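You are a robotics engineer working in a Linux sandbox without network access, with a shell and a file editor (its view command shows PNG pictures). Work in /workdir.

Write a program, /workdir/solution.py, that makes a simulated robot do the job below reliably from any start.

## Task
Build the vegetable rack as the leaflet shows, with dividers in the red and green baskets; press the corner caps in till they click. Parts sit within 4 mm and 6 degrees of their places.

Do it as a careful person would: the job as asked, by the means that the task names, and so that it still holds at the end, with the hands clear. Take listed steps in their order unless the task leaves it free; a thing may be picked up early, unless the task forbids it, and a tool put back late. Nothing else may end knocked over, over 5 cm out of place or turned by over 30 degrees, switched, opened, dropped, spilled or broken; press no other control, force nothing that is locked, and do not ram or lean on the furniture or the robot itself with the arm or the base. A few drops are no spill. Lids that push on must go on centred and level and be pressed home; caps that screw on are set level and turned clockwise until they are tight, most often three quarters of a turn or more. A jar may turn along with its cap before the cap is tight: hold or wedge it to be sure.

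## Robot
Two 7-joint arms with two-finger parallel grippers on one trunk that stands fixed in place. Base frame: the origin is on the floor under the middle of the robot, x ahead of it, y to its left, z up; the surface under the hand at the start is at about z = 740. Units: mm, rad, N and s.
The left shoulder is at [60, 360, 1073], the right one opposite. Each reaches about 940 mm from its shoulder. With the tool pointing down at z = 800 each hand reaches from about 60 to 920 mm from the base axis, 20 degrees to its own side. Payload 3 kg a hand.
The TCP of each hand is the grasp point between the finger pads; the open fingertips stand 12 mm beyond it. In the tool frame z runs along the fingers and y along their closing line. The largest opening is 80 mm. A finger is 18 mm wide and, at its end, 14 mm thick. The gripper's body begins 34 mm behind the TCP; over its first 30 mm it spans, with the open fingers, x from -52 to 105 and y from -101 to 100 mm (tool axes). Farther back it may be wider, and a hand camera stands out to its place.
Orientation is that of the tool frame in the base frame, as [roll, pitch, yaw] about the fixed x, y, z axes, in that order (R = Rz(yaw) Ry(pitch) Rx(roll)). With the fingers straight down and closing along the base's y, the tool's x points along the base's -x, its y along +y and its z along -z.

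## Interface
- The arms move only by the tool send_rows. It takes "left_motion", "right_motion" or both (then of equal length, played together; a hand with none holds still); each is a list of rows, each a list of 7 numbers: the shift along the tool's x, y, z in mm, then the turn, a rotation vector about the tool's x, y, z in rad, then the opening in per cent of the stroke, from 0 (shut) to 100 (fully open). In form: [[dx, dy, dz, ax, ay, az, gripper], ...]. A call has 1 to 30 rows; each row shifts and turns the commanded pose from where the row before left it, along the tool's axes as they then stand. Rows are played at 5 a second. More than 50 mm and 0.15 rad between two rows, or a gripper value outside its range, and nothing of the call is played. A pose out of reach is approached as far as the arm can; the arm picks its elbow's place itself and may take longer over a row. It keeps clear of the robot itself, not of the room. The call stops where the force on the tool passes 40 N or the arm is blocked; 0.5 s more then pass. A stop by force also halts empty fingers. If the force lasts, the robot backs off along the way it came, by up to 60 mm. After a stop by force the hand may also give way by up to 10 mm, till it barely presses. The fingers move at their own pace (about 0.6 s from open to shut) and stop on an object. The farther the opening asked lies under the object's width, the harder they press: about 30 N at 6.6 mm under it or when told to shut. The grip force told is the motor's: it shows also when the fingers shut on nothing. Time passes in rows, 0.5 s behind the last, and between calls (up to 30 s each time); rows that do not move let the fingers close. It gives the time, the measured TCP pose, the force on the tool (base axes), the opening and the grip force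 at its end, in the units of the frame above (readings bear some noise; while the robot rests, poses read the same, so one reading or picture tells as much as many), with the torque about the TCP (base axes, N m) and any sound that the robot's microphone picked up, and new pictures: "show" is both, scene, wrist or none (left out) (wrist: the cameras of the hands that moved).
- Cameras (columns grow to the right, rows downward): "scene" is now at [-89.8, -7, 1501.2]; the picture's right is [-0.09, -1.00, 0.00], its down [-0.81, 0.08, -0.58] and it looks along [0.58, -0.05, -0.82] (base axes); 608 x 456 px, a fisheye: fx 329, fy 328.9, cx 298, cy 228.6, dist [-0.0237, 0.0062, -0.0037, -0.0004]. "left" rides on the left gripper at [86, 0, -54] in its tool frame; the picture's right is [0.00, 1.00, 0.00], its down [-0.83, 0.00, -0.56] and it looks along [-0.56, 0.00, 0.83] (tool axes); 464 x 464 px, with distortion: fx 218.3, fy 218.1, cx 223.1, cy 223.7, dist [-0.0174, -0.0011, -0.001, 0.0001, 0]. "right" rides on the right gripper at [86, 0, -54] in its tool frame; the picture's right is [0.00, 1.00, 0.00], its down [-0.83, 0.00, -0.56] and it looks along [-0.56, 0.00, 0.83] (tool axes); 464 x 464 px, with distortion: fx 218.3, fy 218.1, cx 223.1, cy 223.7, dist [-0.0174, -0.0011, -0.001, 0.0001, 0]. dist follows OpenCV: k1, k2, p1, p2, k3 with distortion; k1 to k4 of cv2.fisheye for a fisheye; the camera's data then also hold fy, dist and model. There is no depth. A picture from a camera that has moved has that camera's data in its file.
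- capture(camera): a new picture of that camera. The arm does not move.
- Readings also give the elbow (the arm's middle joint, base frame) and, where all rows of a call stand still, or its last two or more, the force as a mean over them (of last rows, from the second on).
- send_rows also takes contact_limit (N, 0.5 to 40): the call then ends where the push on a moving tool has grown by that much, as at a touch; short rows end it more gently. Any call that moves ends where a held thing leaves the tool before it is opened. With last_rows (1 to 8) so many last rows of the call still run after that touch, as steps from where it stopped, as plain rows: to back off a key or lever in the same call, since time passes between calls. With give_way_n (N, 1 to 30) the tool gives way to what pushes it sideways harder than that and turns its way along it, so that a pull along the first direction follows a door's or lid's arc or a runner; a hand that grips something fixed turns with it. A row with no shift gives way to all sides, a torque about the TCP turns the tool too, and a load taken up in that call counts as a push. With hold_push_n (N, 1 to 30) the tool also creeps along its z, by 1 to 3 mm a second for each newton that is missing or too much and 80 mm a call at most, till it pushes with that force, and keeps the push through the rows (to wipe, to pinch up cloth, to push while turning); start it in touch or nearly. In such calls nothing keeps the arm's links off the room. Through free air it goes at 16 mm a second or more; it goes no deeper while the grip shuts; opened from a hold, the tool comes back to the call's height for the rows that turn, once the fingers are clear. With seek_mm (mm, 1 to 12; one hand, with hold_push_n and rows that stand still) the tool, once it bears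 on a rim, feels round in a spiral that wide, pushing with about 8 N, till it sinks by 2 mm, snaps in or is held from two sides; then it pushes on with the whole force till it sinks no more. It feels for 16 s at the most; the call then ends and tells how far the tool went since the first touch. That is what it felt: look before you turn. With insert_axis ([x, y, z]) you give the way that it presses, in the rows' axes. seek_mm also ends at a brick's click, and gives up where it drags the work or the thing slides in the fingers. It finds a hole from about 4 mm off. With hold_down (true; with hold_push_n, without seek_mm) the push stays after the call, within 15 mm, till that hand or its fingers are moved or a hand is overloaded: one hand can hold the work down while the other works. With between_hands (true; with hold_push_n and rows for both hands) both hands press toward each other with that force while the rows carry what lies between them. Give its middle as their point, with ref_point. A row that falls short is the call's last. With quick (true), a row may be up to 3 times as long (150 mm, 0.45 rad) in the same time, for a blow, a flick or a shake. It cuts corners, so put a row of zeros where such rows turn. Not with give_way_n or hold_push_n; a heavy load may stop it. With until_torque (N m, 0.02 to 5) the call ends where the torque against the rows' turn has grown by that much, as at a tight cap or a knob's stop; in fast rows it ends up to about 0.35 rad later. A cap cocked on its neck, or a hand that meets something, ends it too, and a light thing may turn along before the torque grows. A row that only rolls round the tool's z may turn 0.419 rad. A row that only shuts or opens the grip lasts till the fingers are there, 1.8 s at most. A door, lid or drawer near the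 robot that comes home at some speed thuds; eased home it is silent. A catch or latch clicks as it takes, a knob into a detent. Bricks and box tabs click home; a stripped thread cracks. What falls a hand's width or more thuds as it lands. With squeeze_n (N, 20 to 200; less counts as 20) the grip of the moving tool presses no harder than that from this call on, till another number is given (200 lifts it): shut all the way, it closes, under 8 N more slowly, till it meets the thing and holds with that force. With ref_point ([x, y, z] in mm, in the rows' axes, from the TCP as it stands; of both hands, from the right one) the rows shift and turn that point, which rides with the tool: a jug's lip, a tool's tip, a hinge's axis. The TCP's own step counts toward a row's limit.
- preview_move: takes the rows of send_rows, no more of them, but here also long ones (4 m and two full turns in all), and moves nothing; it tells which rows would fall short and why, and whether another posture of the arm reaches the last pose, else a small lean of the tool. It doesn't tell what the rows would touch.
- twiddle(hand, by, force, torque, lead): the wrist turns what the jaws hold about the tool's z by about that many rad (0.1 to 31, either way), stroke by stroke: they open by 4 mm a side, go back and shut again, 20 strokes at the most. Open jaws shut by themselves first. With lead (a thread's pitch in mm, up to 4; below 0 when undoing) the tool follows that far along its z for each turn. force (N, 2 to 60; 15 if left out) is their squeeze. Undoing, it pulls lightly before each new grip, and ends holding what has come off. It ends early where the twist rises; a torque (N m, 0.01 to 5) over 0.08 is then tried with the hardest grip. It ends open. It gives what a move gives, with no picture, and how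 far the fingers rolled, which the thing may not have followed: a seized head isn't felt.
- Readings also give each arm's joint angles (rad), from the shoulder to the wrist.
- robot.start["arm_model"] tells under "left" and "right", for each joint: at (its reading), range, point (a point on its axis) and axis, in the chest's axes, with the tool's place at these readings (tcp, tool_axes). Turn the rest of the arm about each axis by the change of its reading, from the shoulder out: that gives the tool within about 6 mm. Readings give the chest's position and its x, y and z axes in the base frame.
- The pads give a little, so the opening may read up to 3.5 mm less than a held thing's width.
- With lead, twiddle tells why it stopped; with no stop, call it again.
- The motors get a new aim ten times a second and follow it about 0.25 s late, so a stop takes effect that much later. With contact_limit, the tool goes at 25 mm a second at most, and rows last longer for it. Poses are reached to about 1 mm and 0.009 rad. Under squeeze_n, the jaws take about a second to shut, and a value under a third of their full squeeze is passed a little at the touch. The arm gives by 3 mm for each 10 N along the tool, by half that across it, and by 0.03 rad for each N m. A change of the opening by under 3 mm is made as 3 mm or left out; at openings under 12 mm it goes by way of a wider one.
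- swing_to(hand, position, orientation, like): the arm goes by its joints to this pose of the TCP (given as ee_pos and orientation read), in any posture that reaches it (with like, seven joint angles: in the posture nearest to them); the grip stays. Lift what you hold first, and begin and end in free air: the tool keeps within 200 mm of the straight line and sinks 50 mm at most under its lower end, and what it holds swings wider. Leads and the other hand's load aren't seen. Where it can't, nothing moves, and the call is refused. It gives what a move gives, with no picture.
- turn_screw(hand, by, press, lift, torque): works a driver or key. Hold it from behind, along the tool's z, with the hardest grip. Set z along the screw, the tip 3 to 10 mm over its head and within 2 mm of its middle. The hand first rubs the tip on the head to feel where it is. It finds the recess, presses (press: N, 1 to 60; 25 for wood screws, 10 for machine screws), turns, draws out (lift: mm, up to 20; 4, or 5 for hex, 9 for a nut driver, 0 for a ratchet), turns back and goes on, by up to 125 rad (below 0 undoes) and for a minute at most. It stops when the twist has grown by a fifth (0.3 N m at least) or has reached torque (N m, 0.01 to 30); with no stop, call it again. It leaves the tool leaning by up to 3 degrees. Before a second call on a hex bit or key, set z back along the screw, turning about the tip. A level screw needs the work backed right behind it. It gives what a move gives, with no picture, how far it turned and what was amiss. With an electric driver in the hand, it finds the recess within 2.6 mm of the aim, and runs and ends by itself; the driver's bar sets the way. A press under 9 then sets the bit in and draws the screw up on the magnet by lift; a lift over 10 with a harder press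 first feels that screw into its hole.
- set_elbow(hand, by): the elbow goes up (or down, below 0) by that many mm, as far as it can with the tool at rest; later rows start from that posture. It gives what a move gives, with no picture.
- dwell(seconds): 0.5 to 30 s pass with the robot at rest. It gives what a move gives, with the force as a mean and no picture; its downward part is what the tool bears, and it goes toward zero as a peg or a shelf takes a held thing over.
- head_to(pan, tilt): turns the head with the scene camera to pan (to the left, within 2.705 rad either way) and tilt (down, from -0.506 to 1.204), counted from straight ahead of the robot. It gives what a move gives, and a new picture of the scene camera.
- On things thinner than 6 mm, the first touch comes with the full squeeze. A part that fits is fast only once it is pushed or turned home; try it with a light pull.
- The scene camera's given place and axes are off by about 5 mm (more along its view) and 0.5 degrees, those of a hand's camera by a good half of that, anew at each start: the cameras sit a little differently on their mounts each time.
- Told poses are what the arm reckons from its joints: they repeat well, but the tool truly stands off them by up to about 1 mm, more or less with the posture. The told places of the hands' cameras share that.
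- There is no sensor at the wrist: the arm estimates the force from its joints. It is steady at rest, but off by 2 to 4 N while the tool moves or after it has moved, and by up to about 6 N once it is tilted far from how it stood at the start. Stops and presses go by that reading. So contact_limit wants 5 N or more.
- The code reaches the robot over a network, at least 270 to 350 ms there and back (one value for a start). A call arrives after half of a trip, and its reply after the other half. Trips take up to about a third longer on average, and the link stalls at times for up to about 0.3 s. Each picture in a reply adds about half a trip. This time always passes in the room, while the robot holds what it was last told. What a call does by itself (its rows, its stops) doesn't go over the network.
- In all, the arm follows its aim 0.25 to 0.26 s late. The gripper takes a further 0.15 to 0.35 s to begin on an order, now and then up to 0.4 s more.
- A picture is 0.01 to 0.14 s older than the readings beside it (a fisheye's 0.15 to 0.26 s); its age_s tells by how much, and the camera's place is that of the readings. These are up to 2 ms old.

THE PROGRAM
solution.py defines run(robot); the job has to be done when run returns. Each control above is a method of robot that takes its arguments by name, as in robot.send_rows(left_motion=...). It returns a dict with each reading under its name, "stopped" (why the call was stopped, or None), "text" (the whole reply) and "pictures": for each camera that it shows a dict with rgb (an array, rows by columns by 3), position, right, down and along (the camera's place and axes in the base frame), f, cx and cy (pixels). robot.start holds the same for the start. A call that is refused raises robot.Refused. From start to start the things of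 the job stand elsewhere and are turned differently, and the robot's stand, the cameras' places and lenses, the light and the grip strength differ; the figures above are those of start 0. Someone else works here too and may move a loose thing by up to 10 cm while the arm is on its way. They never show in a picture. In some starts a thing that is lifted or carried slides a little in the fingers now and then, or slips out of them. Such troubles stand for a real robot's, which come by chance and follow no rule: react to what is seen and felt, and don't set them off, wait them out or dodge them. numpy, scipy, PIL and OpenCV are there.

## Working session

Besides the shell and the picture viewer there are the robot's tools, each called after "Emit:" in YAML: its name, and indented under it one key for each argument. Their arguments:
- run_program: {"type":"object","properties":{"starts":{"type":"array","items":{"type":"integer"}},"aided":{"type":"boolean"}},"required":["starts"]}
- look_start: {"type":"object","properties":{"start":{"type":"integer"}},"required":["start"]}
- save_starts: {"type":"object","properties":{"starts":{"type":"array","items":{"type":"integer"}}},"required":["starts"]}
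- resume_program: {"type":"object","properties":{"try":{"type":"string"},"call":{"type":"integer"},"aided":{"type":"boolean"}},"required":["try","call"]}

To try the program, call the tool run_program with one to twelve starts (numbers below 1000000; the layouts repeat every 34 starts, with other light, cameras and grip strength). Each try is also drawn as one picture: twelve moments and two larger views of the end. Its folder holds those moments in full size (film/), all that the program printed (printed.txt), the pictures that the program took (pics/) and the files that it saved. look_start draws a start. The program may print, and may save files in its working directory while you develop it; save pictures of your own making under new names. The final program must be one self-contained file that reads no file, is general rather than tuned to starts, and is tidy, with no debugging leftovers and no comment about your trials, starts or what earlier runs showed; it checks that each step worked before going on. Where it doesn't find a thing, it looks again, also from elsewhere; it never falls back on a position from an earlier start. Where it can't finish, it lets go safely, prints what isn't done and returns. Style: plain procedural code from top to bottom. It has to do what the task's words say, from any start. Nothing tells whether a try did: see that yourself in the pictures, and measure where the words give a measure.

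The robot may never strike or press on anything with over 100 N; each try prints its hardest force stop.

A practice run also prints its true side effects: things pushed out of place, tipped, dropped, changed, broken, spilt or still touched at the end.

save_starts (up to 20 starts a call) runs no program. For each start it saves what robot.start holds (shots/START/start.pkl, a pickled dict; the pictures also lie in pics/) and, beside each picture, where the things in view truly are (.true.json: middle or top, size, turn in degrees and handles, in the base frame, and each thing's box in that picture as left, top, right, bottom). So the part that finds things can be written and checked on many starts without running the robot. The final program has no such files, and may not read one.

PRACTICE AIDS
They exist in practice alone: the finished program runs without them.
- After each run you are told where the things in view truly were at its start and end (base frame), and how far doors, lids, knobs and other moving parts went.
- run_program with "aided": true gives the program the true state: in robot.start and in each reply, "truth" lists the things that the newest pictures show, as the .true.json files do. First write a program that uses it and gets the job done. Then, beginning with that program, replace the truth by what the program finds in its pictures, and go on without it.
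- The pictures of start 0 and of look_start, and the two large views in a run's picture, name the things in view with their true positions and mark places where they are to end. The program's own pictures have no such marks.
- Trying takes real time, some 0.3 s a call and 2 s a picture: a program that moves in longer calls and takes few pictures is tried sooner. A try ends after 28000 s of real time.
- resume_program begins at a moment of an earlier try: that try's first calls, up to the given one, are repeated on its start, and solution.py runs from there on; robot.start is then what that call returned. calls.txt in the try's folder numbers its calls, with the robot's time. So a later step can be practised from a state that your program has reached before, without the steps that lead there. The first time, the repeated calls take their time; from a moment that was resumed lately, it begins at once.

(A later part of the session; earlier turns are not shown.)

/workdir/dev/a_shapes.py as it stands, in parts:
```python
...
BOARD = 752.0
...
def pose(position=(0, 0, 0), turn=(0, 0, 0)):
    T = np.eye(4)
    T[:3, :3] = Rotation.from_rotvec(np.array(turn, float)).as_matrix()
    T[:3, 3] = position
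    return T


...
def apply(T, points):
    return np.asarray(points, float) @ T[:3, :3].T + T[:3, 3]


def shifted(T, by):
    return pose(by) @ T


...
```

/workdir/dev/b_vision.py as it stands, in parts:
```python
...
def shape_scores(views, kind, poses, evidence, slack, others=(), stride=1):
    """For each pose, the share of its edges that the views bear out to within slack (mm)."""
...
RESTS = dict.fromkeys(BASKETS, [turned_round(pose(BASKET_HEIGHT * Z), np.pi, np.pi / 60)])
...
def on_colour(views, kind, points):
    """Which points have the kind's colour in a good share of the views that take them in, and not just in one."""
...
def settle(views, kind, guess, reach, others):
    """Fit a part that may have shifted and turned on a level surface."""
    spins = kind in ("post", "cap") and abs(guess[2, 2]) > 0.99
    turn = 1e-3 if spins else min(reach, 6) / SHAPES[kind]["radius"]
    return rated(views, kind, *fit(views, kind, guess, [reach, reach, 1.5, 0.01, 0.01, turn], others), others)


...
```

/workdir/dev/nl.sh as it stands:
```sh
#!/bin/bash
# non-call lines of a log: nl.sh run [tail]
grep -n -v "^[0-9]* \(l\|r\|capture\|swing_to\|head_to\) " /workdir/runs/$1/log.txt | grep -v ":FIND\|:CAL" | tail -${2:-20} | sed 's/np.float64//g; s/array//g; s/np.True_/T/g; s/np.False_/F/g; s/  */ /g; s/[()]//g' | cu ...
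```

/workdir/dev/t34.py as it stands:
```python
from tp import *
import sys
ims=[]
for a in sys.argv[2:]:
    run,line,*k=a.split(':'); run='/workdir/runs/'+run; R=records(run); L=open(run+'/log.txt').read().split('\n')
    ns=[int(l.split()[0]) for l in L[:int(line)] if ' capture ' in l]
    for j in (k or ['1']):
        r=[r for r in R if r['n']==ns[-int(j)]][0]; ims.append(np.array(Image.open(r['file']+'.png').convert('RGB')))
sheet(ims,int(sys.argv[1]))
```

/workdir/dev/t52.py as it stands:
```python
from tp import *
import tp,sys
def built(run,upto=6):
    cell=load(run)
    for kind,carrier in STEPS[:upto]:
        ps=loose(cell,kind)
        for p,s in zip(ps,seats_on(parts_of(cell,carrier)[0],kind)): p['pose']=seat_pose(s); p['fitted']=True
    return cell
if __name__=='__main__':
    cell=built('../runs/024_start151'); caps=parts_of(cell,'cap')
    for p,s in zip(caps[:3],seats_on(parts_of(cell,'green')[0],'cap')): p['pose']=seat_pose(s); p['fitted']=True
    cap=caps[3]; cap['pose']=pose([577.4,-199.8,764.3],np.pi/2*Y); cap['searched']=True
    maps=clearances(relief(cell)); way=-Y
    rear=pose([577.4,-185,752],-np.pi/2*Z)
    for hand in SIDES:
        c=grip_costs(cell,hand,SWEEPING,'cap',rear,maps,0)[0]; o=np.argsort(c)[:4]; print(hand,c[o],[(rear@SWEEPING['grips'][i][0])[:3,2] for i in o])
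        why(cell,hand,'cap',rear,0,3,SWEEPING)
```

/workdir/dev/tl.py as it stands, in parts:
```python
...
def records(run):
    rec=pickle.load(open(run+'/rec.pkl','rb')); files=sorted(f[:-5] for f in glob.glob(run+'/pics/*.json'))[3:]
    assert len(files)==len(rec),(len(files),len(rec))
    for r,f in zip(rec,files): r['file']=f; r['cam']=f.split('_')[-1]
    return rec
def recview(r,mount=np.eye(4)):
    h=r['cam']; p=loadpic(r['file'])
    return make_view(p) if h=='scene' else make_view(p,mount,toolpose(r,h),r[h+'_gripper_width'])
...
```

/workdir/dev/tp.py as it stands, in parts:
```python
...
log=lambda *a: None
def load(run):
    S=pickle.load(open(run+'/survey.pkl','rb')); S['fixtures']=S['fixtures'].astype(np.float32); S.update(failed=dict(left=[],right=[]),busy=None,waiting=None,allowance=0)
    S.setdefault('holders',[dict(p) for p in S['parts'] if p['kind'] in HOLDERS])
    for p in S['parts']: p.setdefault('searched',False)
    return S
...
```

```bash
cd /workdir/dev; for s in 158 161 162; do echo == $s; ./nl.sh 025_start$s 200 200 | grep "NOTE\|HITCH\|PLAN cap\|PRE cap" | grep -v "NOTE rack" | tail -19; done; for s in 155 156 157 159 160; do grep "NOTE own\|NOTE found\|NOTE sweep" ../runs/025_start$s/log.txt | cut -c1-110 | tr '\n' ';'; echo; done
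```

```text
== 158
491:NOTE search cap [332.32 208.88 752. ] [0.33, [228.8 , 169.42, 752.54], 0.0, T, 0.3, [227.53, 217.94, 750.97], 0.47, T, 0.3, [226.79, 165.7 , 752.73], -0.59, T]
498:NOTE search cap [542.32 208.88 752. ] [0.49, [710.2 , 227.31, 818.3 ], -0.19, T, 0.47, [704.33, 67.58, 764.59], 0.0, T, 0.47, [708.03, 226.63, 823.79], -0.74, T]
499:NOTE found cap 0.68 [ 334.34 -129.69 765.32] -0.75 | err [ 0.9 -0.87 -0.8 ] tilt 41/180
500:PLAN cap left inf [ 334.34 -129.69 765.32] [ 580.8 -183.85 1030. ] [-0.96 2.01 1.23 -3.9 1.03 1.09] [-1.99 0. 11.83]
501:PLAN cap left inf [ 334.34 -129.69 765.32] [ 316.77 -294.09 767.5 ] [-0.96 2.01 1.23 1.2 1.4 -0.54] [-1.99 0. 11.83]
502:PLAN cap left inf [ 334.34 -129.69 765.32] [ 420. -81.12 1020. ] [-1.03 0.64 0.33 -2.63 1.37 0.76] [ 0. 0. -14.]
503:PLAN cap left -12.0 [ 260.57 -230.45 751.88] [ 579.85 22.15 1030. ] [-1.11 0. 0. -0.47 -0. -0. ] [ 0. 0. 14.]
506:PRE cap 0.76 [-1.01 0.55 -0.16] | err [ -74.45 -101.9 -11.78] tilt 0/180
522:PLAN cap left inf [ 334.34 -129.69 765.32] [ 579. -183.9 1030. ] [-0.96 2.01 1.23 -3.9 1.03 1.09] [-1.99 0. 11.83]
523:PLAN cap left inf [ 334.34 -129.69 765.32] [ 316.77 -294.09 767.5 ] [-0.96 2.01 1.23 1.2 1.4 -0.54] [-1.99 0. 11.83]
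524:PLAN cap left inf [ 334.34 -129.69 765.32] [ 420. -81.14 1020. ] [-1.03 0.64 0.33 -2.63 1.37 0.76] [ 0. 0. -14.]
525:NOTE sweep right [-1. 0. 0.] [ 368.84 -129.69 777.68] [ 0.15 -0. -0.99]
544:NOTE search cap [ 264.34 -129.69 752. ] [0.32, [ 217.29, -294.02, 794.44], 0.88, F, 0.3, [ 206.97, -198.53, 776.39], -0.0, F, 0.3, [ 216.88, -300. , 787.46], 0.94, F]
551:NOTE search cap [332.45 -81.24 752. ] [0.39, [183.91, -0.49, 750.81], 0.47, F, 0.34, [ 223.86, -206.72, 752.46], 0.0, T, 0.32, [ 224.96, -204.56, 737.16], 0.88, F]
559:NOTE search cap [ 332.45 -371.24 752. ] [0.51, [ 247.25, -530.33, 798.56], -0.01, F, 0.44, [ 230.31, -536.05, 776.47], 0.0, F, 0.43, [ 243.14, -524.45, 804.94], -0.68, F]
566:NOTE search cap [542.45 -81.24 929. ] [0.25, [ 667.52, -38.99, 1115.81], 0.17, F, 0.24, [ 663.04, -41.53, 1117.61], 0.15, F, 0.23, [ 672.85, -40.89, 1113.63], 0.76, F]
574:NOTE search cap [332.45 208.76 752. ] [0.33, [216.4 , 161.29, 912.02], -0.28, F, 0.32, [227.85, 170.43, 750.9 ], 0.47, T, 0.31, [226.14, 168.76, 748.05], 0.8, F]
582:NOTE search cap [ 542.45 -371.24 752. ] [0.26, [ 513.88, -249.52, 884.08], 0.54, F, 0.24, [ 536.1 , -230.85, 863.01], 0.79, F, 0.23, [ 519.49, -240.5 , 877.64], -0.07, F]
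590:NOTE search cap [542.45 208.76 752. ] [0.53, [709.53, 227.72, 818.6 ], -0.13, T, 0.53, [710.01, 227.97, 818.09], -0.12, T, 0.5, [715.31, 228.26, 814.96], -0.1, T]
== 161
65:NOTE search cap [306.43 207.75 752. ] [0.71, [306.49, 207.15, 750.24], 0.47, T, 0.66, [306.57, 207.15, 749.39], 0.45, T, 0.66, [306.56, 207.18, 749.38], 0.45, T]
66:NOTE found cap 0.71 [306.49 207.15 750.24] 0.47 | err [ 1.17 0.3 -0.05] tilt 62/62
312:PLAN cap right 9.5 [306.49 207.15 750.24] [ 513.32 73.76 1030. ] [-1.84 -0.46 -0.13 -0.02 0.01 -0.6 ] [-1.13 0. 16.99]
317:PLAN cap right 11.9 [306.49 207.15 750.24] [ 629.32 73.11 1030. ] [ 1.3 -0.32 -0.09 -1.7 -0.74 -0.1 ] [-1.36 0. 16.92]
321:PRE cap 0.73 [-0.94 -0.62 -0.35] | err [ 0.23 -0.31 -0.41] tilt 62/62
325:NOTE own drop cap 0 4 [317.2 205.1 874.6]
327:HITCH own drop
344:NOTE search cap [332. 205.14 752. ] [0.23, [258.79, 45. , 841.8 ], 0.84, F, 0.22, [257.23, 41.01, 839.13], 0.71, F, 0.22, [264.02, 36.93, 849.33], -0.11, F]
351:NOTE search cap [381.08 260.64 752. ] [0.37, [277.13, 162.05, 866.14], 0.84, F, 0.35, [276.93, 156.11, 852.15], 0.02, F, 0.35, [279.4 , 160.17, 875.63], -0.65, F]
359:NOTE search cap [381.08 -29.36 752. ] [0.37, [ 269.57, -158.31, 752.51], -0.0, T, 0.35, [ 274.72, -172.27, 737.46], -0.61, F, 0.32, [ 275.33, -171.14, 742.2 ], -0.51, F]
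367:NOTE search cap [591.08 260.64 752. ] [0.53, [728.62, 207.05, 760.33], -0.15, T, 0.53, [728.25, 206.96, 760.58], -0.14, T, 0.53, [728.54, 207.23, 760.45], -0.16, T]
375:NOTE search cap [591.08 -29.36 929. ] [0.3, [ 527.03, -73.6 , 1006.82], 0.98, T, 0.16, [ 549.1 , -158.81, 877.56], -0.84, F, 0.14, [709.01, -39.67, 991.09], -0.57, F]
382:NOTE search cap [ 381.08 -319.36 752. ] [0.64, [ 274.37, -484.32, 752.49], 0.0, T, 0.59, [ 274.84, -482.01, 776.47], -0.0, F, 0.5, [ 276.17, -475.33, 808.12], -0.01, F]
390:NOTE search cap [ 274.37 -484.32 752.49] [0.21, [ 278.45, -534.44, 752.52], 0.0, T, 0.21, [ 275.43, -533.55, 743.32], -0.06, F, 0.2, [ 275.76, -535.44, 751.6 ], 0.26, T]
397:NOTE search cap [ 591.08 -319.36 752. ] [0.33, [ 535.68, -184.67, 879.09], -0.42, F, 0.31, [ 540.02, -187.54, 870.79], 0.62, F, 0.3, [ 537.75, -187.06, 871.36], 0.89, F]
== 162
440:NOTE found cap 0.74 [478.88 100.55 763.75] 1.0 | err [-0.12 -0.45 0.25] tilt 0/0
441:PLAN cap left 4.7 [478.88 100.55 763.75] [ 578.96 26.02 1030. ] [-1.02 -0.26 -0.16 -0.47 -0.14 -0.27] [ 0. 0.59 16.12]
444:PRE cap 0.8 [-0.11 -2.33 0.36] | err [-0.23 -2.78 0.61] tilt 0/0
448:NOTE own drop cap 3 7 [ 497.1 85.9 1009.6]
450:HITCH own drop
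468:NOTE search cap [497.06 85.16 752. ] [0.73, [476.01, 101.06, 768.26], -0.79, T, 0.72, [475.82, 100.79, 768.33], -0.78, T, 0.72, [475.92, 100.84, 769.74], -0.81, T]
469:NOTE found cap 0.73 [476.01 101.06 768.26] -0.79 | err [-2.19 0.59 2.08] tilt 38/0
470:PLAN cap left inf [476.01 101.06 768.26] [ 579.24 25.97 1030. ] [ 0.01 -0. 0.98 -1. -1.26 -0.81] [-1.99 0. 11.83]
471:PLAN cap left inf [476.01 101.06 768.26] [ 316.45 -228.29 767.5 ] [ 0.01 -0. 0.98 1.16 1.38 -0.6 ] [-1.99 0. 11.83]
472:PLAN cap right 31.1 [476.01 101.06 768.26] [ 500. -77.23 1180. ] [-2. -0.65 -0.12 -1.02 1.34 -0.82] [ 0. 0. -14.]
477:PRE cap 0.67 [-2.01 1.06 -0.02] | err [-4.15 1.76 2.06] tilt 38/0
480:NOTE missed 0.8026840450410381 22.0
481:HITCH the cap wasn't gripped
499:NOTE search cap [474.2 102.55 752. ] [0.72, [480.49, 102.81, 763.93], 1.0, T, 0.68, [481.6 , 102.18, 772.48], -0.98, T, 0.67, [481.61, 101.69, 771.81], -0.98, T]
500:NOTE found cap 0.72 [480.49 102.81 763.93] 1.0 | err [ 0.49 -0.2 0.43] tilt 0/0
501:PLAN cap left 4.7 [480.49 102.81 763.93] [ 579.24 26.11 1030. ] [-1.02 -0.26 -0.16 -0.47 -0.14 -0.27] [ 0. 0.59 16.12]
504:PRE cap 0.8 [ 0.21 -2.76 0.42] | err [ 0.71 -2.96 0.85] tilt 0/0
520:PLAN cap left 4.8 [ 274.85 -300.7 764.07] [ 465.65 -183.75 1030. ] [-1.1 0. 0. -0.11 0. 0. ] [ 0. 0. 14.]
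523:PRE cap 0.76 [-2.02 -4.19 -0.02] | err [-190.17 -328.89 -266.45] tilt 0/0
NOTE own drop cap 1 9 [466.2 216.3 975.4];NOTE found cap 0.82 [443.65 231.07 763.67] 1.0 | err [-0.35  0.07  0.17] tilt 0/0;
NOTE found cap 0.84 [306.23 336.74 750.7 ] 0.47 | err [-0.09 -1.29  0.41] tilt 62/62;NOTE own drop cap 3 15 [ 495.4 -124.6 1101.2];NOTE found cap 0.72 [ 484.1  -149.93  764.22] 1.0 | err [ -27.9  -272.93 -266.28] tilt 0/0;
NOTE own drop cap 3 13 [ 616.1  107.  1063.8];NOTE found cap 0.78 [600.06 129.66 764.04] 1.0 | err [0.06 0.66 0.54] tilt 0/0;
NOTE found cap 0.79 [488.41 213.05 763.85] 1.0 | err [0.41 0.05 0.35] tilt 0/0;NOTE own drop cap 2 5 [495.6 193.2 946.6];NOTE found cap 0.81 [493.32 203.67 763.78] 1.0 | err [ 0.31 -0.33  0.28] tilt 0/0;
NOTE own drop cap 2 4 [ 531.4 -269.7  882. ];NOTE found cap 0.86 [ 529.39 -295.21  762.89] 0.47 | err [ -29.4  -467.67 -268.4 ] tilt 62/0;
```

View /workdir/runs/025_start161/film.png

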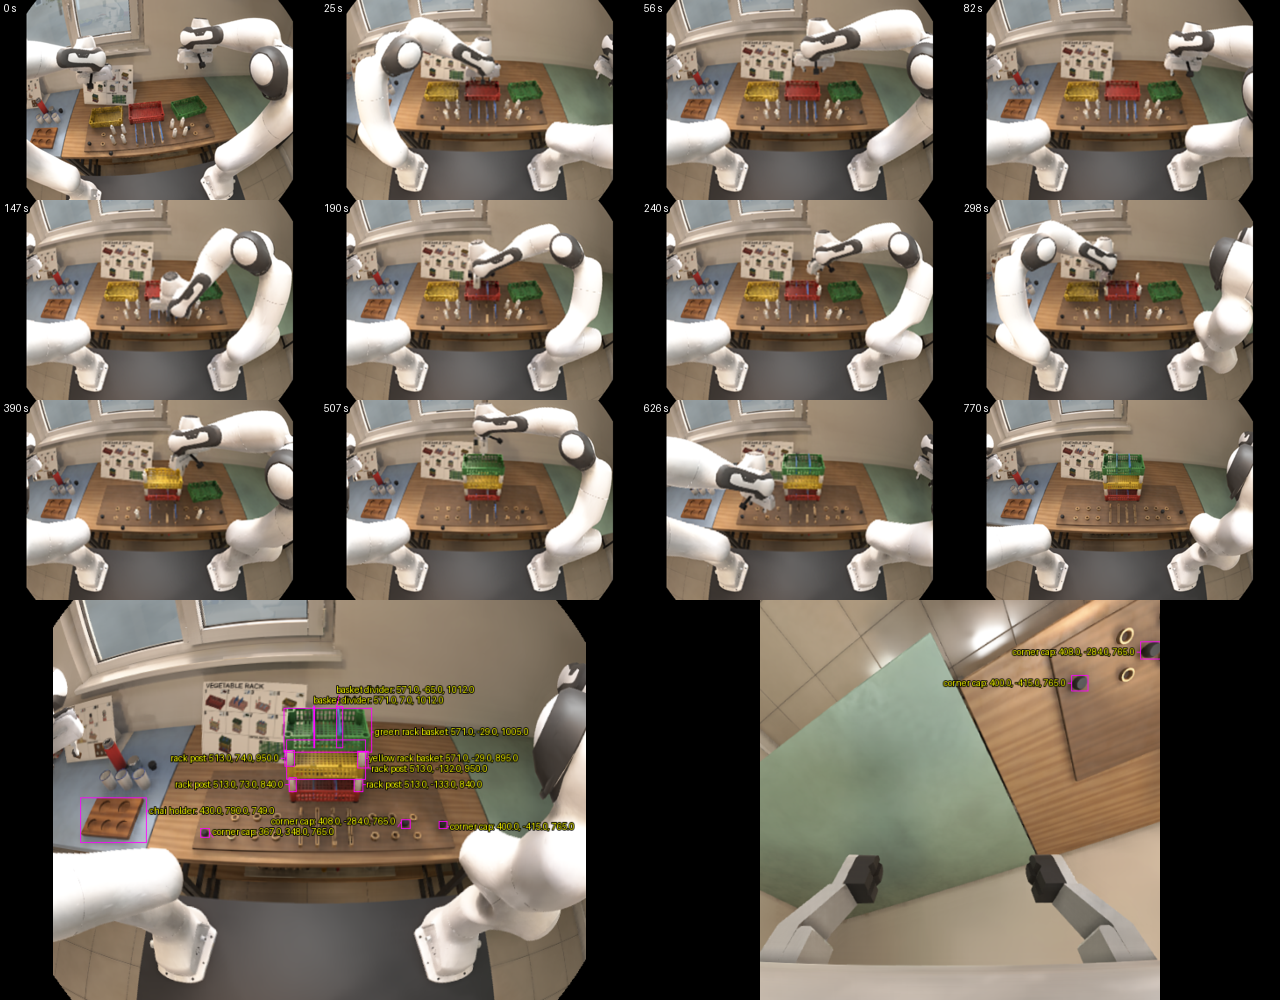

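```bash
cd /workdir/dev; cat b_vision.py; ./nl.sh 025_start158 200 200 | grep "NOTE\|HITCH" | grep -v "NOTE rack" | head -16 | tail -12
```

```text
# ---------------------------------------------------------------- pictures

# For each kind: the step that counts as a clear outline, and weights on log red, green, blue and 1.
# The least of these sums sets the kind off from its surroundings.
CONTRAST = dict(red=(0.3, [(1, -1, 0, 0)]), yellow=(0.2, [(-1.4, 2, -0.6, 0)]), green=(0.25, [(-1, 1, 0, 0)]),
                divider=(0.4, [(-1, 0, 1, 0)]), wood=(0.3, [(1, 0, -1, 0)]),
                post=(0.22, [(-0.5, 0, 1, 0), (1, -0.5, 0, 0.1), (1, 0, -0.5, 0.2)]),
                cap=(0.26, [(-1, 0, 0.7, 0), (0.7, -1, 0, 0.15), (0.7, 0, -1, 0.3)]))


def make_view(picture, mount=np.eye(4), tool=None, width=0.0, top=RED_RIM):
    """A picture with its camera's pose, the pixels that the hand hides, and how high the rack stands."""
    camera = np.eye(4)
    axes = np.column_stack([picture["right"], picture["down"], picture["along"]])
    camera[:3, :3] = Rotation.from_matrix(axes).as_matrix()
    camera[:3, 3] = picture["position"]
    rgb = picture["rgb"].astype(np.float32)
    if tool is not None:
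        hand_grey = np.median(rgb[-35:-8, 100:-100], axis=(0, 1)) + 10
        rgb *= np.clip(hand_grey.mean() / hand_grey, 0.87, 1.15)
    view = dict(rgb=rgb, log=np.log(rgb + 10), glare=picture["rgb"][..., :2].min(-1) > 243,
                camera=camera @ mount, tool=tool, top=top, layers={},
                f=np.array([picture["f"], picture["fy"]]), centre=np.array([picture["cx"], picture["cy"]]),
                dist=np.array(picture["dist"], float), fisheye=picture["model"] == "fisheye")
    clear = np.zeros(rgb.shape[:2], np.uint8)
    clear[3:-3, 3:-3] = 1
    if tool is not None:
        for solid in finger_boxes(width):
            corners = project(view, apply(tool, grid(*solid.T)))
            cv2.fillConvexPoly(clear, cv2.convexHull(np.round(corners).astype(np.int32)), 0)
        clear[int(project(view, apply(tool, [17, 0, -34]))[1]):] = 0
    view["clear"] = cv2.erode(clear, np.ones((5, 5), np.uint8)).astype(np.float32)
    return view


def project(view, points):
    x, y, z = np.moveaxis(apply(inverse(view["camera"]), points), -1, 0)
    k = view["dist"]
    if view["fisheye"]:
        r = np.hypot(x, y) + 1e-9
        angle = np.arctan2(r, z)
        scale = angle * np.polyval([k[3], k[2], k[1], k[0], 1], angle ** 2) / r
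        u, v = x * scale, y * scale
    else:
        z = np.maximum(z, 0.4 * np.hypot(x, y) + 1e-6)
        x, y = x / z, y / z
        r2 = x * x + y * y
        scale = np.polyval([k[4], k[1], k[0], 1], r2)
        u = x * scale + 2 * k[2] * x * y + k[3] * (r2 + 2 * x * x)
        v = y * scale + 2 * k[3] * x * y + k[2] * (r2 + 2 * y * y)
    return np.stack([u, v], axis=-1) * view["f"] + view["centre"]


def sample(image, pixels):
    """The image's values at these pixels, zero outside it."""
    flat = pixels.reshape(-1, 2).astype(np.float32)
    padded = np.resize(flat, (len(flat) // 1000 + 1, 1000, 2))
    values = cv2.remap(image, padded, None, cv2.INTER_LINEAR)
    return values.reshape(-1, *image.shape[2:])[:len(flat)].reshape(pixels.shape[:-1] + image.shape[2:])


def layers(view, kind):
    """For one kind: its contrast channel, the pixels that have its colour, and those that may be its body."""
    if kind not in view["layers"]:
        smooth = cv2.GaussianBlur(view["rgb"], (0, 0), 0.7)
        hue, sat, value = np.moveaxis(cv2.cvtColor(smooth / 255, cv2.COLOR_RGB2HSV), -1, 0)
        wood = (hue > 16) & (hue < 42) & (sat > 0.2) & (value > 0.15)
        wood_hue, wood_value = (np.median(hue[wood]), np.median(value[wood])) if wood.sum() > 500 else (30, 0.5)
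        red, green, blue = np.moveaxis(np.log(smooth + 10), -1, 0)
        grey = (abs(green - (red + blue) / 2) < 0.13) & (abs(red - blue) < 0.28)
        mask = dict(red=((hue < 13) | (hue > 340)) & (sat > 0.3),
                    yellow=(hue > wood_hue + 7) & (hue < 75) & (sat > 0.3) | view["glare"],
                    green=(hue > 85) & (hue < 160) & (sat > 0.27),
                    divider=(hue > 195) & (hue < 255) & (sat > 0.2),
                    post=grey & (value > 0.6 * wood_value), wood=wood,
                    cap=grey & (value < 1.1 * wood_value) | (value < 0.45 * wood_value) & (sat < 0.6))[kind]
        step, weights = CONTRAST[kind]
        channel = cv2.transform(view["log"], np.float32(weights) / step).reshape(*mask.shape, -1).min(-1)
        body = mask = mask.astype(np.float32)
        if kind in BASKETS:
            body = cv2.morphologyEx(mask, cv2.MORPH_CLOSE, np.ones((7, 7)))
        elif kind in ("post", "cap"):
            far, near = (view["f"][0] / max(view["camera"][2, 3] - level, 90) for level in (RED_RIM, view["top"]))
            blurred = cv2.GaussianBlur(channel, (0, 0), 1.6 * far)
            body = mask * (cv2.morphologyEx(blurred, cv2.MORPH_TOPHAT, np.ones((int(40 * near),) * 2)) > 0.55)
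        view["layers"] = {kind: (channel, mask, body)}
    return view["layers"][kind]


# ---------------------------------------------------------------- matching shapes to pictures

def contours(view, kind, poses, chosen):
    """Of the chosen edge samples, those that show at each pose: pose number, sample, point, normal."""
    shape = SHAPES[kind]
    points, first, second = shape["points"][chosen], shape["first"][chosen], shape["second"][chosen]
    eyes = np.einsum("kji,kj->ki", poses[:, :3, :3], view["camera"][:3, 3] - poses[:, :3, 3])
    a = (points * first).sum(1) - eyes @ first.T
    b = (points * second).sum(1) - eyes @ second.T
    k, i = np.nonzero(a * b < 0)
    normals = unit(first[i] * abs(b[k, i])[:, None] + second[i] * abs(a[k, i])[:, None])
    turns, origins = poses[k, :3, :3], poses[k, :3, 3]
    points, normals = np.einsum("kij,kj->ki", turns, points[i]) + origins, np.einsum("kij,kj->ki", turns, normals)
    bare = (kind not in HOLDERS) | (origins[:, 2] < HOLDER_TOP) | (points[:, 2] > HOLDER_TOP)
    return k[bare], chosen[i[bare]], points[bare], normals[bare]


def hidden(view, points, kind, T, grow, behind=0.0):
    """Which points a part at T hides from the camera; with behind, also those that it stands behind."""
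    local = inverse(T)
    start = apply(local, points)[:, None]
    way = apply(local, view["camera"][:3, 3]) - start + 1e-9
    boxes = SHAPES[kind]["boxes"]
    a, b = (boxes[:, 0] - grow - start) / way, (boxes[:, 1] + grow - start) / way
    enter, leave = np.minimum(a, b).max(-1), np.maximum(a, b).min(-1)
    return ((enter < leave) & (leave > -behind) & (enter < 1)).any(1)


def unhidden(view, points, others):
    """Which points lie in the picture and are hidden neither by the hand nor by the other parts."""
    shown = sample(view["clear"], project(view, points)) > 0.99
    if len(others) and shown.any():
        eye = view["camera"][:3, 3]
        middles = np.array([other["pose"][:3, 3] for other in others]) - eye
        radii = np.array([SHAPES[other["kind"]]["radius"] for other in others]) + 3
        close = (middles ** 2).sum(1)[:, None] - (middles @ unit(points - eye).T) ** 2 < radii[:, None] ** 2
        for n in np.flatnonzero((close & shown).any(1)):
            test = close[n] & shown
            shown[test] = ~hidden(view, points[test], others[n]["kind"], others[n]["pose"], 3.0)
    return shown


def colour_step(view, kind, inner, outer):
    """How much each pair of pixels looks like the inside and the outside of this kind of part."""
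    channel, mask, _ = layers(view, kind)
    step = np.clip(sample(channel, inner) - sample(channel, outer), -0.5, 1)
    return np.minimum(step, step * sample(mask, inner))


def any_step(view, kind, inner, outer):
    return np.tanh(np.linalg.norm(sample(view["log"], inner) - sample(view["log"], outer), axis=-1) / 0.3)


def shape_scores(views, kind, poses, evidence, slack, others=(), stride=1):
    """For each pose, the share of its edges that the views bear out to within slack (mm)."""
    chosen = np.flatnonzero(SHAPES[kind]["outline"] | (evidence is any_step))[::stride]
    total, seen, drawn = np.zeros((3, len(poses)))
    for view, first in itertools.product(views, range(0, len(poses), 400)):
        k, _, points, normals = contours(view, kind, poses[first:first + 400], chosen)
        inner, outer = project(view, points - slack * normals), project(view, points + slack * normals)
        shown = unhidden(view, points, others) & (sample(view["clear"], outer) > 0.5)
        total += np.bincount(k + first, shown * evidence(view, kind, inner, outer), len(poses))
        seen += np.bincount(k + first, shown, len(poses))
        drawn += np.bincount(k + first, None, len(poses))
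    return total / np.maximum(seen, drawn / len(views) * min(0.45 * len(views) - 0.15, 1.2) + 1)


def edge_offsets(view, kind, T, window, others):
    """The shape's visible edge samples, how many pixels off the picture's edges lie, and their clarity."""
    shape = SHAPES[kind]
    _, i, points, normals = contours(view, kind, T[None], np.arange(len(shape["points"])))
    shown = unhidden(view, points, others) & ~hidden(view, points + 0.3 * normals, kind, T, 0.0)
    shown &= ~(shape["outline"][i] & hidden(view, points + normals, kind, T, 0.0, 1.0))
    i, points, normals = i[shown], points[shown], normals[shown]
    gain = np.minimum(view["f"][0] / np.linalg.norm(points - view["camera"][:3, 3], axis=1), 1.5)
    steps = span(window + 0.75, 0.25)
    pixels = project(view, points[:, None] + normals[:, None] * (steps / gain[:, None])[..., None])
    colour, channel = sample(view["rgb"], pixels), sample(layers(view, kind)[0], pixels)
    strength = np.linalg.norm(colour[:, 6:] - colour[:, :-6], axis=2) / (colour.mean((1, 2))[:, None] + 40)
    reversed_outline = shape["outline"][i, None] & (channel[:, 6:] - channel[:, :-6] > 0.1)
    strength[reversed_outline] *= 0.3
    steps = steps[3:-3]
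    peak = np.zeros_like(strength)
    peak[:, 1:-1] = strength[:, 1:-1] * (strength[:, 1:-1] >= np.maximum(strength[:, 2:], strength[:, :-2]))
    best = (peak * np.exp(-0.5 * (steps / window) ** 2)).argmax(1)
    near = np.maximum(strength - 0.7 * peak[np.arange(len(best)), best][:, None], 0) \
        * (abs(steps - steps[best][:, None]) <= 1)
    offsets = (near * steps).sum(1) / (near.sum(1) + 1e-9)
    clarity = np.clip(peak[np.arange(len(best)), best] / 0.08 - 0.6, 0, 1)
    return points, normals * gain[:, None], gain * shape["outline"][i], offsets, clarity


def varied(T, moves, axes):
    """T shifted along and turned about the given axes by each of the moves."""
    poses = np.tile(T, (len(moves), 1, 1))
    poses[:, :3, :3] = Rotation.from_rotvec(moves[:, 3:] @ axes.T).as_matrix() @ T[:3, :3]
    poses[:, :3, 3] += moves[:, :3] @ axes.T
    return poses


def refine(views, kind, T, freedom, others, axes):
    """Fit the pose to the pictures' edges. Returns it and the share of edge samples that agree.

    A seventh unknown lets the whole outline swell a little, as blur and glare make it do.
    """
    stiffness, gone = np.append(freedom, 0.3) ** -2.0, np.zeros(7)
    for window in (3, 2.5, 2, 1.5, 1.5):
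        points, normals, swell, offsets, clarity = (
            np.concatenate(column) for column in zip(*[edge_offsets(v, kind, T, window, others) for v in views]))
        rows = np.column_stack([normals @ axes, np.cross(points - T[:3, 3], normals) @ axes, swell])
        step = np.zeros(7)
        for scale in (window, window / 2, window / 3):
            weights = clarity / (1 + ((offsets - rows @ step) / scale) ** 2) ** 2 / (0.5 + window / 2) ** 2
            step = np.linalg.solve((rows.T * weights) @ rows + np.diag(stiffness),
                                   (rows.T * weights) @ offsets - gone * stiffness)
        T = varied(T, step[None, :6], axes)[0]
        gone[:6] += step[:6]
    return T, (clarity * np.exp(-((offsets - rows @ step) / 1.2) ** 2)).sum() / max(len(offsets), 40)


def fit(views, kind, guess, freedom, others=(), axes=np.eye(3)):
    """The best pose near the guess, and its quality. Freedom: how far off it may be along and about the axes."""
    freedom = np.array(freedom, float)
    lever = np.repeat([1, SHAPES[kind]["radius"]], 3)
    cloud = apply(guess, SHAPES[kind]["cloud"][::5])
    views = sorted(views, key=lambda view: -unhidden(view, cloud, others).sum())[:4]

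    def merit(result):
        move = np.array([result[0][:3, 3] - guess[:3, 3], turn_of(result[0] @ inverse(guess))]) @ axes
        return result[1] - 0.03 * np.log1p(np.sum((4 * move.ravel() / freedom) ** 2))

    best = refine(views, kind, guess, freedom / 4, others, axes)
    for evidence, step, slack in ((colour_step, 2.5, 2.0), (any_step, 1.5, 1.0)):
        moves = grid(*[span(reach, step) if reach > 2.5 else [0] for reach in freedom * lever])
        poses = varied(best[0], moves / lever, axes)
        stride = 3 if len(poses) > 3000 or kind in BASKETS else 1
        scores = shape_scores(views, kind, poses, evidence, slack, others, stride)
        for _ in range(min(4, len(poses))):
            top = scores.argmax()
            best = max(best, refine(views, kind, poses[top], freedom / 4, others, axes), key=merit)
            scores[abs(moves - moves[top]).max(1) < 3] = -1
    return best


def calibrate(views, fits):
    """From one basket's apparent pose in several views: the camera's true mount, and the basket's pose."""
    corners = grid((-100, 100), (-60, 60), (-BASKET_HEIGHT, 0))
    level = pose([*fits[0][:2, 3], RED_RIM], heading(fits[0]) * Z)
    doubt = np.array([3, 3, 3, 0.006, 0.006, 0.006, 10, 10, 0.1, 0.0003, 0.0003, 0.1])

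    def misfit(change):
        mount, basket = pose(*change[:6].reshape(2, 3)), level @ pose(*change[6:].reshape(2, 3))
        errors = [project(dict(view, camera=view["camera"] @ mount), apply(basket, corners))
                  - project(view, apply(T, corners)) for view, T in zip(views, fits)]
        return np.append(errors, change / doubt)

    change = least_squares(misfit, np.zeros(12), x_scale=doubt).x
    return pose(*change[:6].reshape(2, 3)), level @ pose(*change[6:].reshape(2, 3))


# ---------------------------------------------------------------- finding parts

def turned_round(T, period, step):
    return [pose(turn=yaw * Z) @ T for yaw in np.arange(0, period - 1e-6, step)]


SPINS = turned_round(np.eye(4), 2 * np.pi, np.pi / 12)
HALF_TURNS = turned_round(np.eye(4), 2 * np.pi, np.pi)

# The ways in which each kind can rest on a level surface, and points well inside its body.
RESTS = dict.fromkeys(BASKETS, [turned_round(pose(BASKET_HEIGHT * Z), np.pi, np.pi / 60)])
RESTS["red"] = [turned_round(pose((RED_RIM - BOARD) * Z), np.pi, np.pi / 60)]
RESTS["post"] = [[pose(48 * Z)], turned_round(pose(11 * Z, np.pi / 2 * Y), np.pi, np.pi / 30)]
RESTS["divider"] = [turned_round(pose(28 * Z), np.pi, np.pi / 60),
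                    turned_round(pose(2 * Z, np.pi / 2 * X), np.pi, np.pi / 60)]
RESTS["cap"] = [[pose(12 * Z)], turned_round(pose(11 * Z, 1.08 * Y), 2 * np.pi, np.pi / 8),
                turned_round(pose(12.5 * Z, np.pi / 2 * Y), 2 * np.pi, np.pi / 8), [pose(15 * Z, np.pi * Y)]]
PROBES = dict.fromkeys(BASKETS, grid((-90, 90), (-45, 45), [-25]))
PROBES.update(post=grid([0], [0], (-20, 36)), divider=grid((-50, 50), [0], [15]), cap=grid([0], [0], [9]))


def quality_of(match):
    return match[1]


def on_colour(views, kind, points):
    """Which points have the kind's colour in a good share of the views that take them in, and not just in one."""
    votes, seen = np.zeros((2, len(points)))
    for view in views:
        pixels = project(view, points)
        shown = sample(view["clear"], pixels) > 0.99
        seen += shown
        votes += shown * (sample(layers(view, kind)[2], pixels) > 0.5)
    return votes >= np.maximum(0.4 * seen, min(len(views), 2))


def detect(views, kind, area, levels, others, count):
    """The best matches for this kind resting in the area (x0, x1, y0, y1), as (pose, quality)."""
    step = 5.0 if kind in BASKETS else 3.0
    spots = grid(np.arange(*area[:2], step), np.arange(*area[2:], step), levels)
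    poses = [np.empty((0, 4, 4))]
    for rests in RESTS[kind]:
        coloured = spots[on_colour(views, kind, spots + rests[0][:3, 3])]
        for rest in rests:
            kept = coloured
            for probe in apply(rest, PROBES[kind]):
                kept = kept[on_colour(views, kind, kept + probe)]
            poses.append(varied(rest, np.hstack([kept, 0 * kept]), np.eye(3)))
    poses = np.concatenate(poses)
    scores = shape_scores(views, kind, poses, colour_step, 0.7 * step, others, 3)
    found = []
    while len(poses) and scores.max() > 0.2 and len(found) < count + 2:
        near = np.linalg.norm(poses[:, :3, 3] - poses[scores.argmax(), :3, 3], axis=1) < 24
        ranked = np.flatnonzero(near)[np.argsort(-scores[near])]
        rivals = ranked[np.sort(np.unique(poses[ranked, 2, 2:].round(1), axis=0, return_index=True)[1])[:3]]
        choices = [settle(views, kind, poses[n], step, others) for n in rivals if scores[n] > 0.7 * scores.max()]
        if kind in BASKETS:
            T, quality = polish(views, kind, poses[rivals[0]], others)
            choices.append((T, quality - 0.05))
        found.append(max(choices, key=quality_of))
        scores[near] = 0
    return sorted(found, key=quality_of, reverse=True)[:count]


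def rated(views, kind, T, agreement, others):
    """The pose with a quality that counts both its edges and its colour."""
    weights = (0.62, 0.3) if kind in BASKETS else (0.5, 0.5)
    return T, np.dot(weights, [agreement, shape_scores(views, kind, T[None], colour_step, 2.0, others)[0]])


def settle(views, kind, guess, reach, others):
    """Fit a part that may have shifted and turned on a level surface."""
    spins = kind in ("post", "cap") and abs(guess[2, 2]) > 0.99
    turn = 1e-3 if spins else min(reach, 6) / SHAPES[kind]["radius"]
    return rated(views, kind, *fit(views, kind, guess, [reach, reach, 1.5, 0.01, 0.01, turn], others), others)


def polish(views, kind, T, others):
    """Fit all six freedoms from a rough guess, in ever finer steps."""
    lever = np.repeat([1, SHAPES[kind]["radius"] / 1.5], 3)
    chance = np.random.default_rng(0)
    for slack in (5, 4, 4, 3, 3, 2, 2):
        moves = chance.normal(size=(250, 6)) * np.linspace(0, slack, 250)[:, None]
        poses = varied(T, moves / lever, np.eye(3))
        T = poses[shape_scores(views, kind, poses, colour_step, slack, others, 3).argmax()]
    for _ in range(2):
        T, agreement = refine(views, kind, T, 2 / lever, others, np.eye(3))
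    return rated(views, kind, T, agreement, others)


def blanked(view, parts):
    """The view with these parts blanked out."""
    clear = view["clear"].copy()
    for part in parts:
        pixels = project(view, apply(part["pose"], SHAPES[part["kind"]]["cloud"]))
        outline = cv2.convexHull(np.round(pixels).astype(np.int32))
        cv2.fillConvexPoly(clear, outline, 0)
        cv2.polylines(clear, [outline], True, 0, 4)
    return dict(view, clear=clear)


def detect_tumbled(views, kind, area, top, others, guesses):
    """The best matches for this kind lying any way up in the area, no higher than top, or near the guesses."""
    spots = grid(np.arange(*area[:2], 5.0), np.arange(*area[2:], 5.0), np.arange(TABLE, top, 5.0))
    spots = spots[on_colour(views, kind, spots)]
    if len(spots):
        chance, count = np.random.default_rng(0), 300000
        spots, turns = chance.choice(spots, count), Rotation.from_quat(chance.normal(size=(count, 4)))
        kept = np.arange(count)
        for probe in PROBES[kind]:
            kept = kept[on_colour(views, kind, spots[kept] + turns.apply(probe)[kept])]
        poses = varied(np.eye(4), np.hstack([spots, turns.as_rotvec()])[kept], np.eye(3))
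        corners = np.vstack([grid(*solid.T) for solid in SHAPES[kind]["boxes"][:3]])
        poses = poses[poses[:, 2, 3] + (poses[:, 2, :3] @ corners.T).min(1) > TABLE - 5][:15000]
        scores = shape_scores(views, kind, poses, colour_step, 5.0, others, 3)
        guesses = [*guesses, *poses[np.argsort(-scores)[:10]]]
    matches = []
    for T, quality in (polish(views, kind, guess, others) for guess in guesses):
        in_sight = max(unhidden(view, apply(T, SHAPES[kind]["cloud"]), others).mean() for view in views)
        matches.append((T, quality - 0.05 - max(0.7 - in_sight, 0)))
    return matches
365:NOTE own drop cap 1 12 [ 338.1 -123.3 1019.6]
367:HITCH own drop
383:NOTE search cap [ 338.55 -121.92 752. ] [0.68, [ 332.99, -126.14, 756.71], 0.98, T, 0.68, [ 331.61, -126.61, 764.39], -0.79, T, 0.68, [ 331.56, -126.5 , 764.82], -0.81, T]
390:NOTE search cap [332.32 -81.22 752. ] [0.67, [ 333.6 , -126.74, 756.57], 0.96, T, 0.65, [ 330.64, -128.48, 768.28], -0.72, T, 0.65, [ 331.92, -126.09, 759.45], 0.96, T]
397:NOTE search cap [542.32 -81.22 929. ] [0.4, [677.31, -56.77, 844.97], 0.99, F, 0.3, [ 386.69, -137.99, 998.96], -1.0, F, 0.27, [ 678.92, -41.13, 1112.44], 0.76, F]
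404:NOTE search cap [ 332.32 -371.22 752. ] [0.41, [ 241.98, -527.21, 803.4 ], -0.66, F, 0.4, [ 244.98, -518.98, 810.63], -0.53, F, 0.4, [ 230.29, -536.19, 776.51], 0.0, F]
411:NOTE search cap [ 542.32 -371.22 752. ] [0.27, [ 499.01, -222.25, 863.54], 0.92, F, 0.23, [ 530.84, -236.78, 873.99], -0.91, F, 0.23, [ 540.05, -228.85, 853.53], -0.99, F]
419:NOTE search cap [332.32 208.78 752. ] [0.31, [227.27, 169.83, 752.54], -0.0, T, 0.28, [227.75, 166.96, 760.04], 0.89, T, 0.28, [227.13, 170.51, 748.9 ], 0.94, T]
426:NOTE search cap [542.32 208.78 752. ] [0.5, [713.93, 228.8 , 816.29], -0.08, T, 0.49, [710.38, 225.65, 823.05], -0.82, T, 0.49, [704.2 , 67.48, 764.51], 0.0, T]
427:NOTE found cap 0.68 [ 332.99 -126.14 756.71] 0.98 | err [ 1.2 0.03 -6.82] tilt 11/180
436:NOTE own drop cap 2 4 [ 334. -125.8 965.8]
438:HITCH own drop
```

```bash
cd /workdir/dev; cat tl.py | head -50; python3 t34.py 3 025_start158:383:3:2:1 025_start162:468:3:2:1
```

```text
import os; os.environ["OMP_NUM_THREADS"]=os.environ["OPENBLAS_NUM_THREADS"]="1"
import json,glob,pickle,os,time
from PIL import Image
for f in ('a_shapes.py','b_vision.py'): exec(open('/workdir/dev/'+f).read())
np.set_printoptions(precision=2,suppress=True,linewidth=170)
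def loadpic(path):
    c=json.load(open(path+'.json')); c['rgb']=np.array(Image.open(path+'.png').convert('RGB')); return c
def toolpose(r,h):
    T=np.eye(4);T[:3,:3]=Rotation.from_euler('xyz',r[h+'_orientation']).as_matrix();T[:3,3]=r[h+'_ee_pos'];return T
def records(run):
    rec=pickle.load(open(run+'/rec.pkl','rb')); files=sorted(f[:-5] for f in glob.glob(run+'/pics/*.json'))[3:]
    assert len(files)==len(rec),(len(files),len(rec))
    for r,f in zip(rec,files): r['file']=f; r['cam']=f.split('_')[-1]
    return rec
def recview(r,mount=np.eye(4)):
    h=r['cam']; p=loadpic(r['file'])
    return make_view(p) if h=='scene' else make_view(p,mount,toolpose(r,h),r[h+'_gripper_width'])
def truth(i):
    T={}
    for c in ['scene','left','right']:
        for t in json.load(open(f'/workdir/shots/{i%34}/pics/000_{c}.true.json'))['things']: T[(t['name'],tuple(t['centre']))]=t
    T=list(T.values()); d=np.mean([t['centre'] for t in T if 'divider' in t['name']],0)
    T.append(dict(name='red rack basket',centre=[d[0]+170,d[1],785],yaw=-90,tilt=0)); return T
def kindof(t):
    n=t['name']; return 'divider' if 'divider' in n else 'post' if 'post' in n else 'cap' if 'cap' in n else n.split()[0]
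def truepose(t):
    k=kindof(t); c=np.array(t['centre'],float); y=np.radians(t['yaw'])
    if k in BASKETS: return pose(c+[0,0,25],[0,0,y])
    if k=='divider': return pose(c,[0,0,y+np.pi/2])
    if k=='cap': return pose(c-[0,0,1.5])
    return pose(c)
def draw(view,items,s=2,win=1.5):
    im=cv2.resize((view['rgb'].clip(0,255)*(0.6+0.4*view['clear'][...,None])).astype(np.uint8),None,fx=s,fy=s,interpolation=cv2.INTER_CUBIC)
    for kind,T in items:
        P,n,_,o,c=edge_offsets(view,kind,T,win,())
        for uv,oo,cc in zip(project(view,P),o,c):
            cv2.circle(im,tuple(np.round((uv+.5)*s-.5).astype(int)),1,(0,255,255) if abs(oo)<.9 and cc>.5 else (255,0,255),-1)
    return im
def sheet(ims,cols,out='/workdir/v/a.png'):
    h=max(i.shape[0] for i in ims);w=max(i.shape[1] for i in ims);W=np.zeros((h*((len(ims)+cols-1)//cols),w*cols,3),np.uint8)
    for k,i in enumerate(ims):W[(k//cols)*h:(k//cols)*h+i.shape[0],(k%cols)*w:(k%cols)*w+i.shape[1]]=i
    Image.fromarray(W).save(out)
def alltruth(R,n=11):
    T={}
    for r in R[:n]:
        for t in r['truth'] or []: T[(t['name'],tuple(t['centre']))]=t
    return list(T.values())
```

View /workdir/v/a.png

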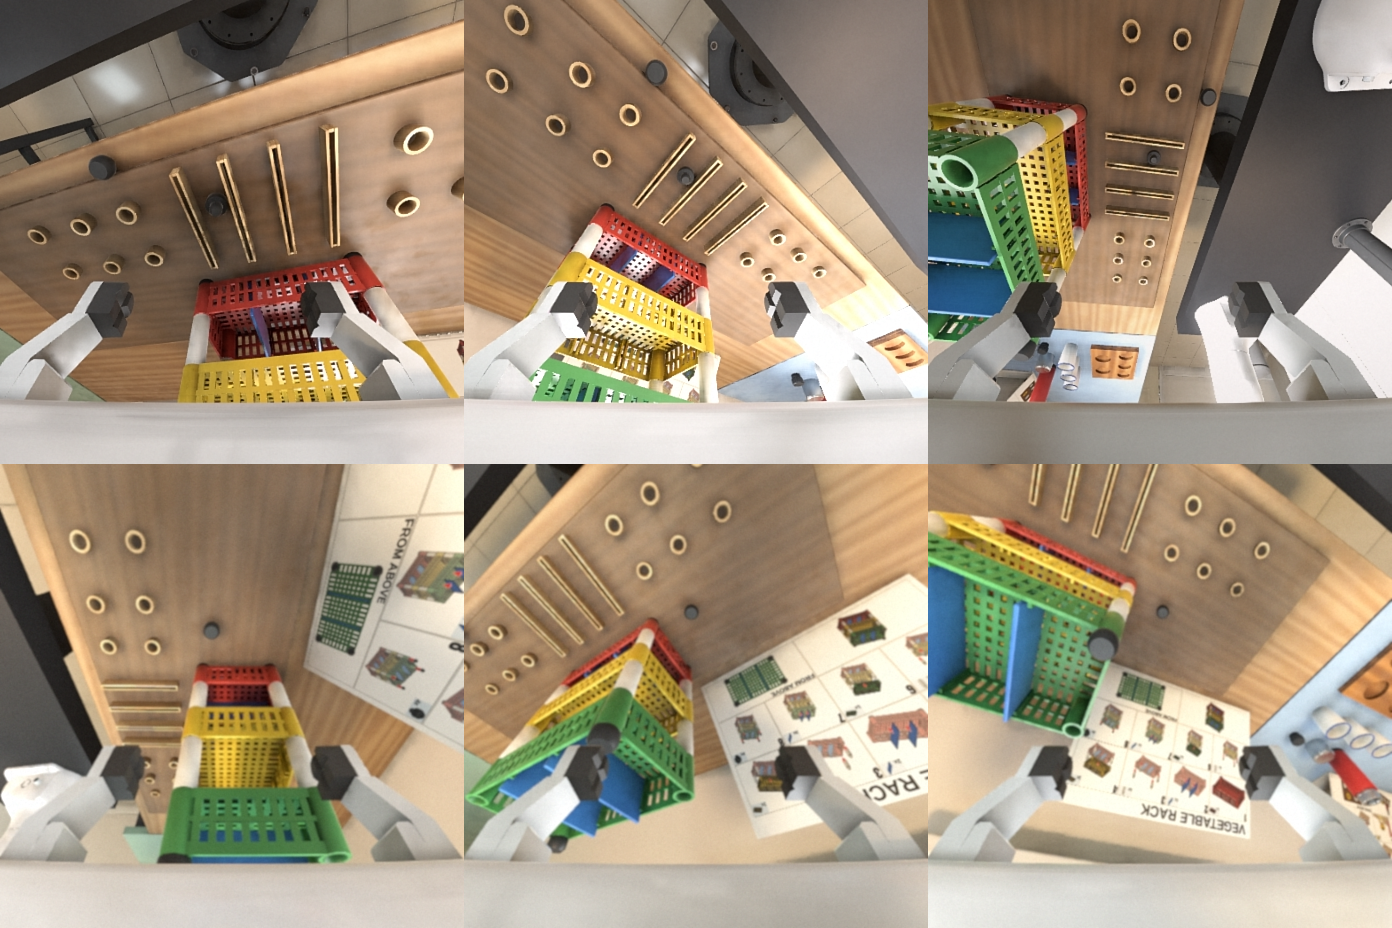

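```bash
cd /workdir/dev; cat > t54.py <<'E'
from t52 import *
def search_views(run,line):
    run='/workdir/runs/'+run; R={r['n']:r for r in records(run)}; L=open(run+'/log.txt').read().split('\n')
    ns=[int(l.split()[0]) for l in L[:line] if ' capture ' in l][-3:]; S=load(run)
    V=[recview(R[n],S['mounts'][R[n]['cam']]) for n in ns]
    return V,[t for n in ns for t in R[n]['truth'] or [] if 'cap' in t['name']]
if __name__=='__main__':
  for run,line,xy in (('025_start158',383,(332,-126)),('025_start158',390,(332,-126)),('025_start162',468,(478.5,100.5)),('025_start162',499,(480,103))):
    V,tr=search_views(run,line)
    for v in V: v['top']=1030
    print(run,[(t['centre'],t['tilt']) for t in tr if np.hypot(*(np.array(t['centre'][:2])-xy))<20][:1],[(v['camera'][:3,3]-[*xy,760]).round() for v in V])
    for rests in RESTS['cap']:
        T,q=max((settle(V,'cap',shifted(r,[*xy,BOARD]),3,()) for r in rests),key=quality_of)
        print('   ',T[2,2].round(2),round(q,2),T[:3,3],round(shape_scores(V,'cap',T[None],colour_step,2.0)[0],2))
    T=pose([*xy,767],np.pi*Y); print('   probes',on_colour(V,'cap',apply(T,[[0,0,0],[0,0,9]])))
E
python3 t54.py
```

```text
025_start158 [([332.0, -126.0, 765.0], 180)] [array([-105.,   52.,  218.]), array([-92., -75., 303.]), array([  20., -122.,  396.])]
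    1.0 0.55 [ 331.43 -126.31  763.9 ] 0.55
    0.47 0.65 [ 336.28 -122.51  762.93] 0.65
    0.0 0.6 [ 334.58 -120.97  764.55] 0.52
    -1.0 0.66 [ 333.02 -125.68  767.07] 0.59
   probes [ True  True]
025_start158 [([332.0, -126.0, 765.0], 180)] [array([-123.,   73.,  215.]), array([-82., -35., 222.]), array([ 26., -80., 392.])]
    1.0 0.61 [ 330.07 -124.39  763.68] 0.59
    0.47 0.62 [ 336.16 -124.71  763.06] 0.61
    0.0 0.59 [ 336.92 -121.8   764.76] 0.54
    -1.0 0.66 [ 332.75 -125.55  767.04] 0.58
   probes [ True  True]
025_start162 [([479.0, 100.0, 765.0], 0)] [array([ 16., 112., 331.]), array([-90.,  50., 400.]), array([-96., -71., 445.])]
    1.0 0.68 [478.4  100.52 763.91] 0.56
    0.47 0.64 [479.64  95.21 763.01] 0.6
    0.0 0.54 [480.66  95.45 764.62] 0.46
    -1.0 0.7 [478.64  99.77 767.06] 0.62
   probes [ True  True]
025_start162 [([480.0, 103.0, 765.0], 0)] [array([-10., 127., 218.]), array([-115.,   66.,  329.]), array([-119.,  -57.,  446.])]
    1.0 0.72 [480.51 102.85 763.93] 0.66
    0.47 0.61 [484.02  98.57 763.17] 0.64
    0.0 0.55 [484.14 105.11 764.63] 0.5
    -1.0 0.53 [480.91 102.53 767.08] 0.51
   probes [ True  True]
```

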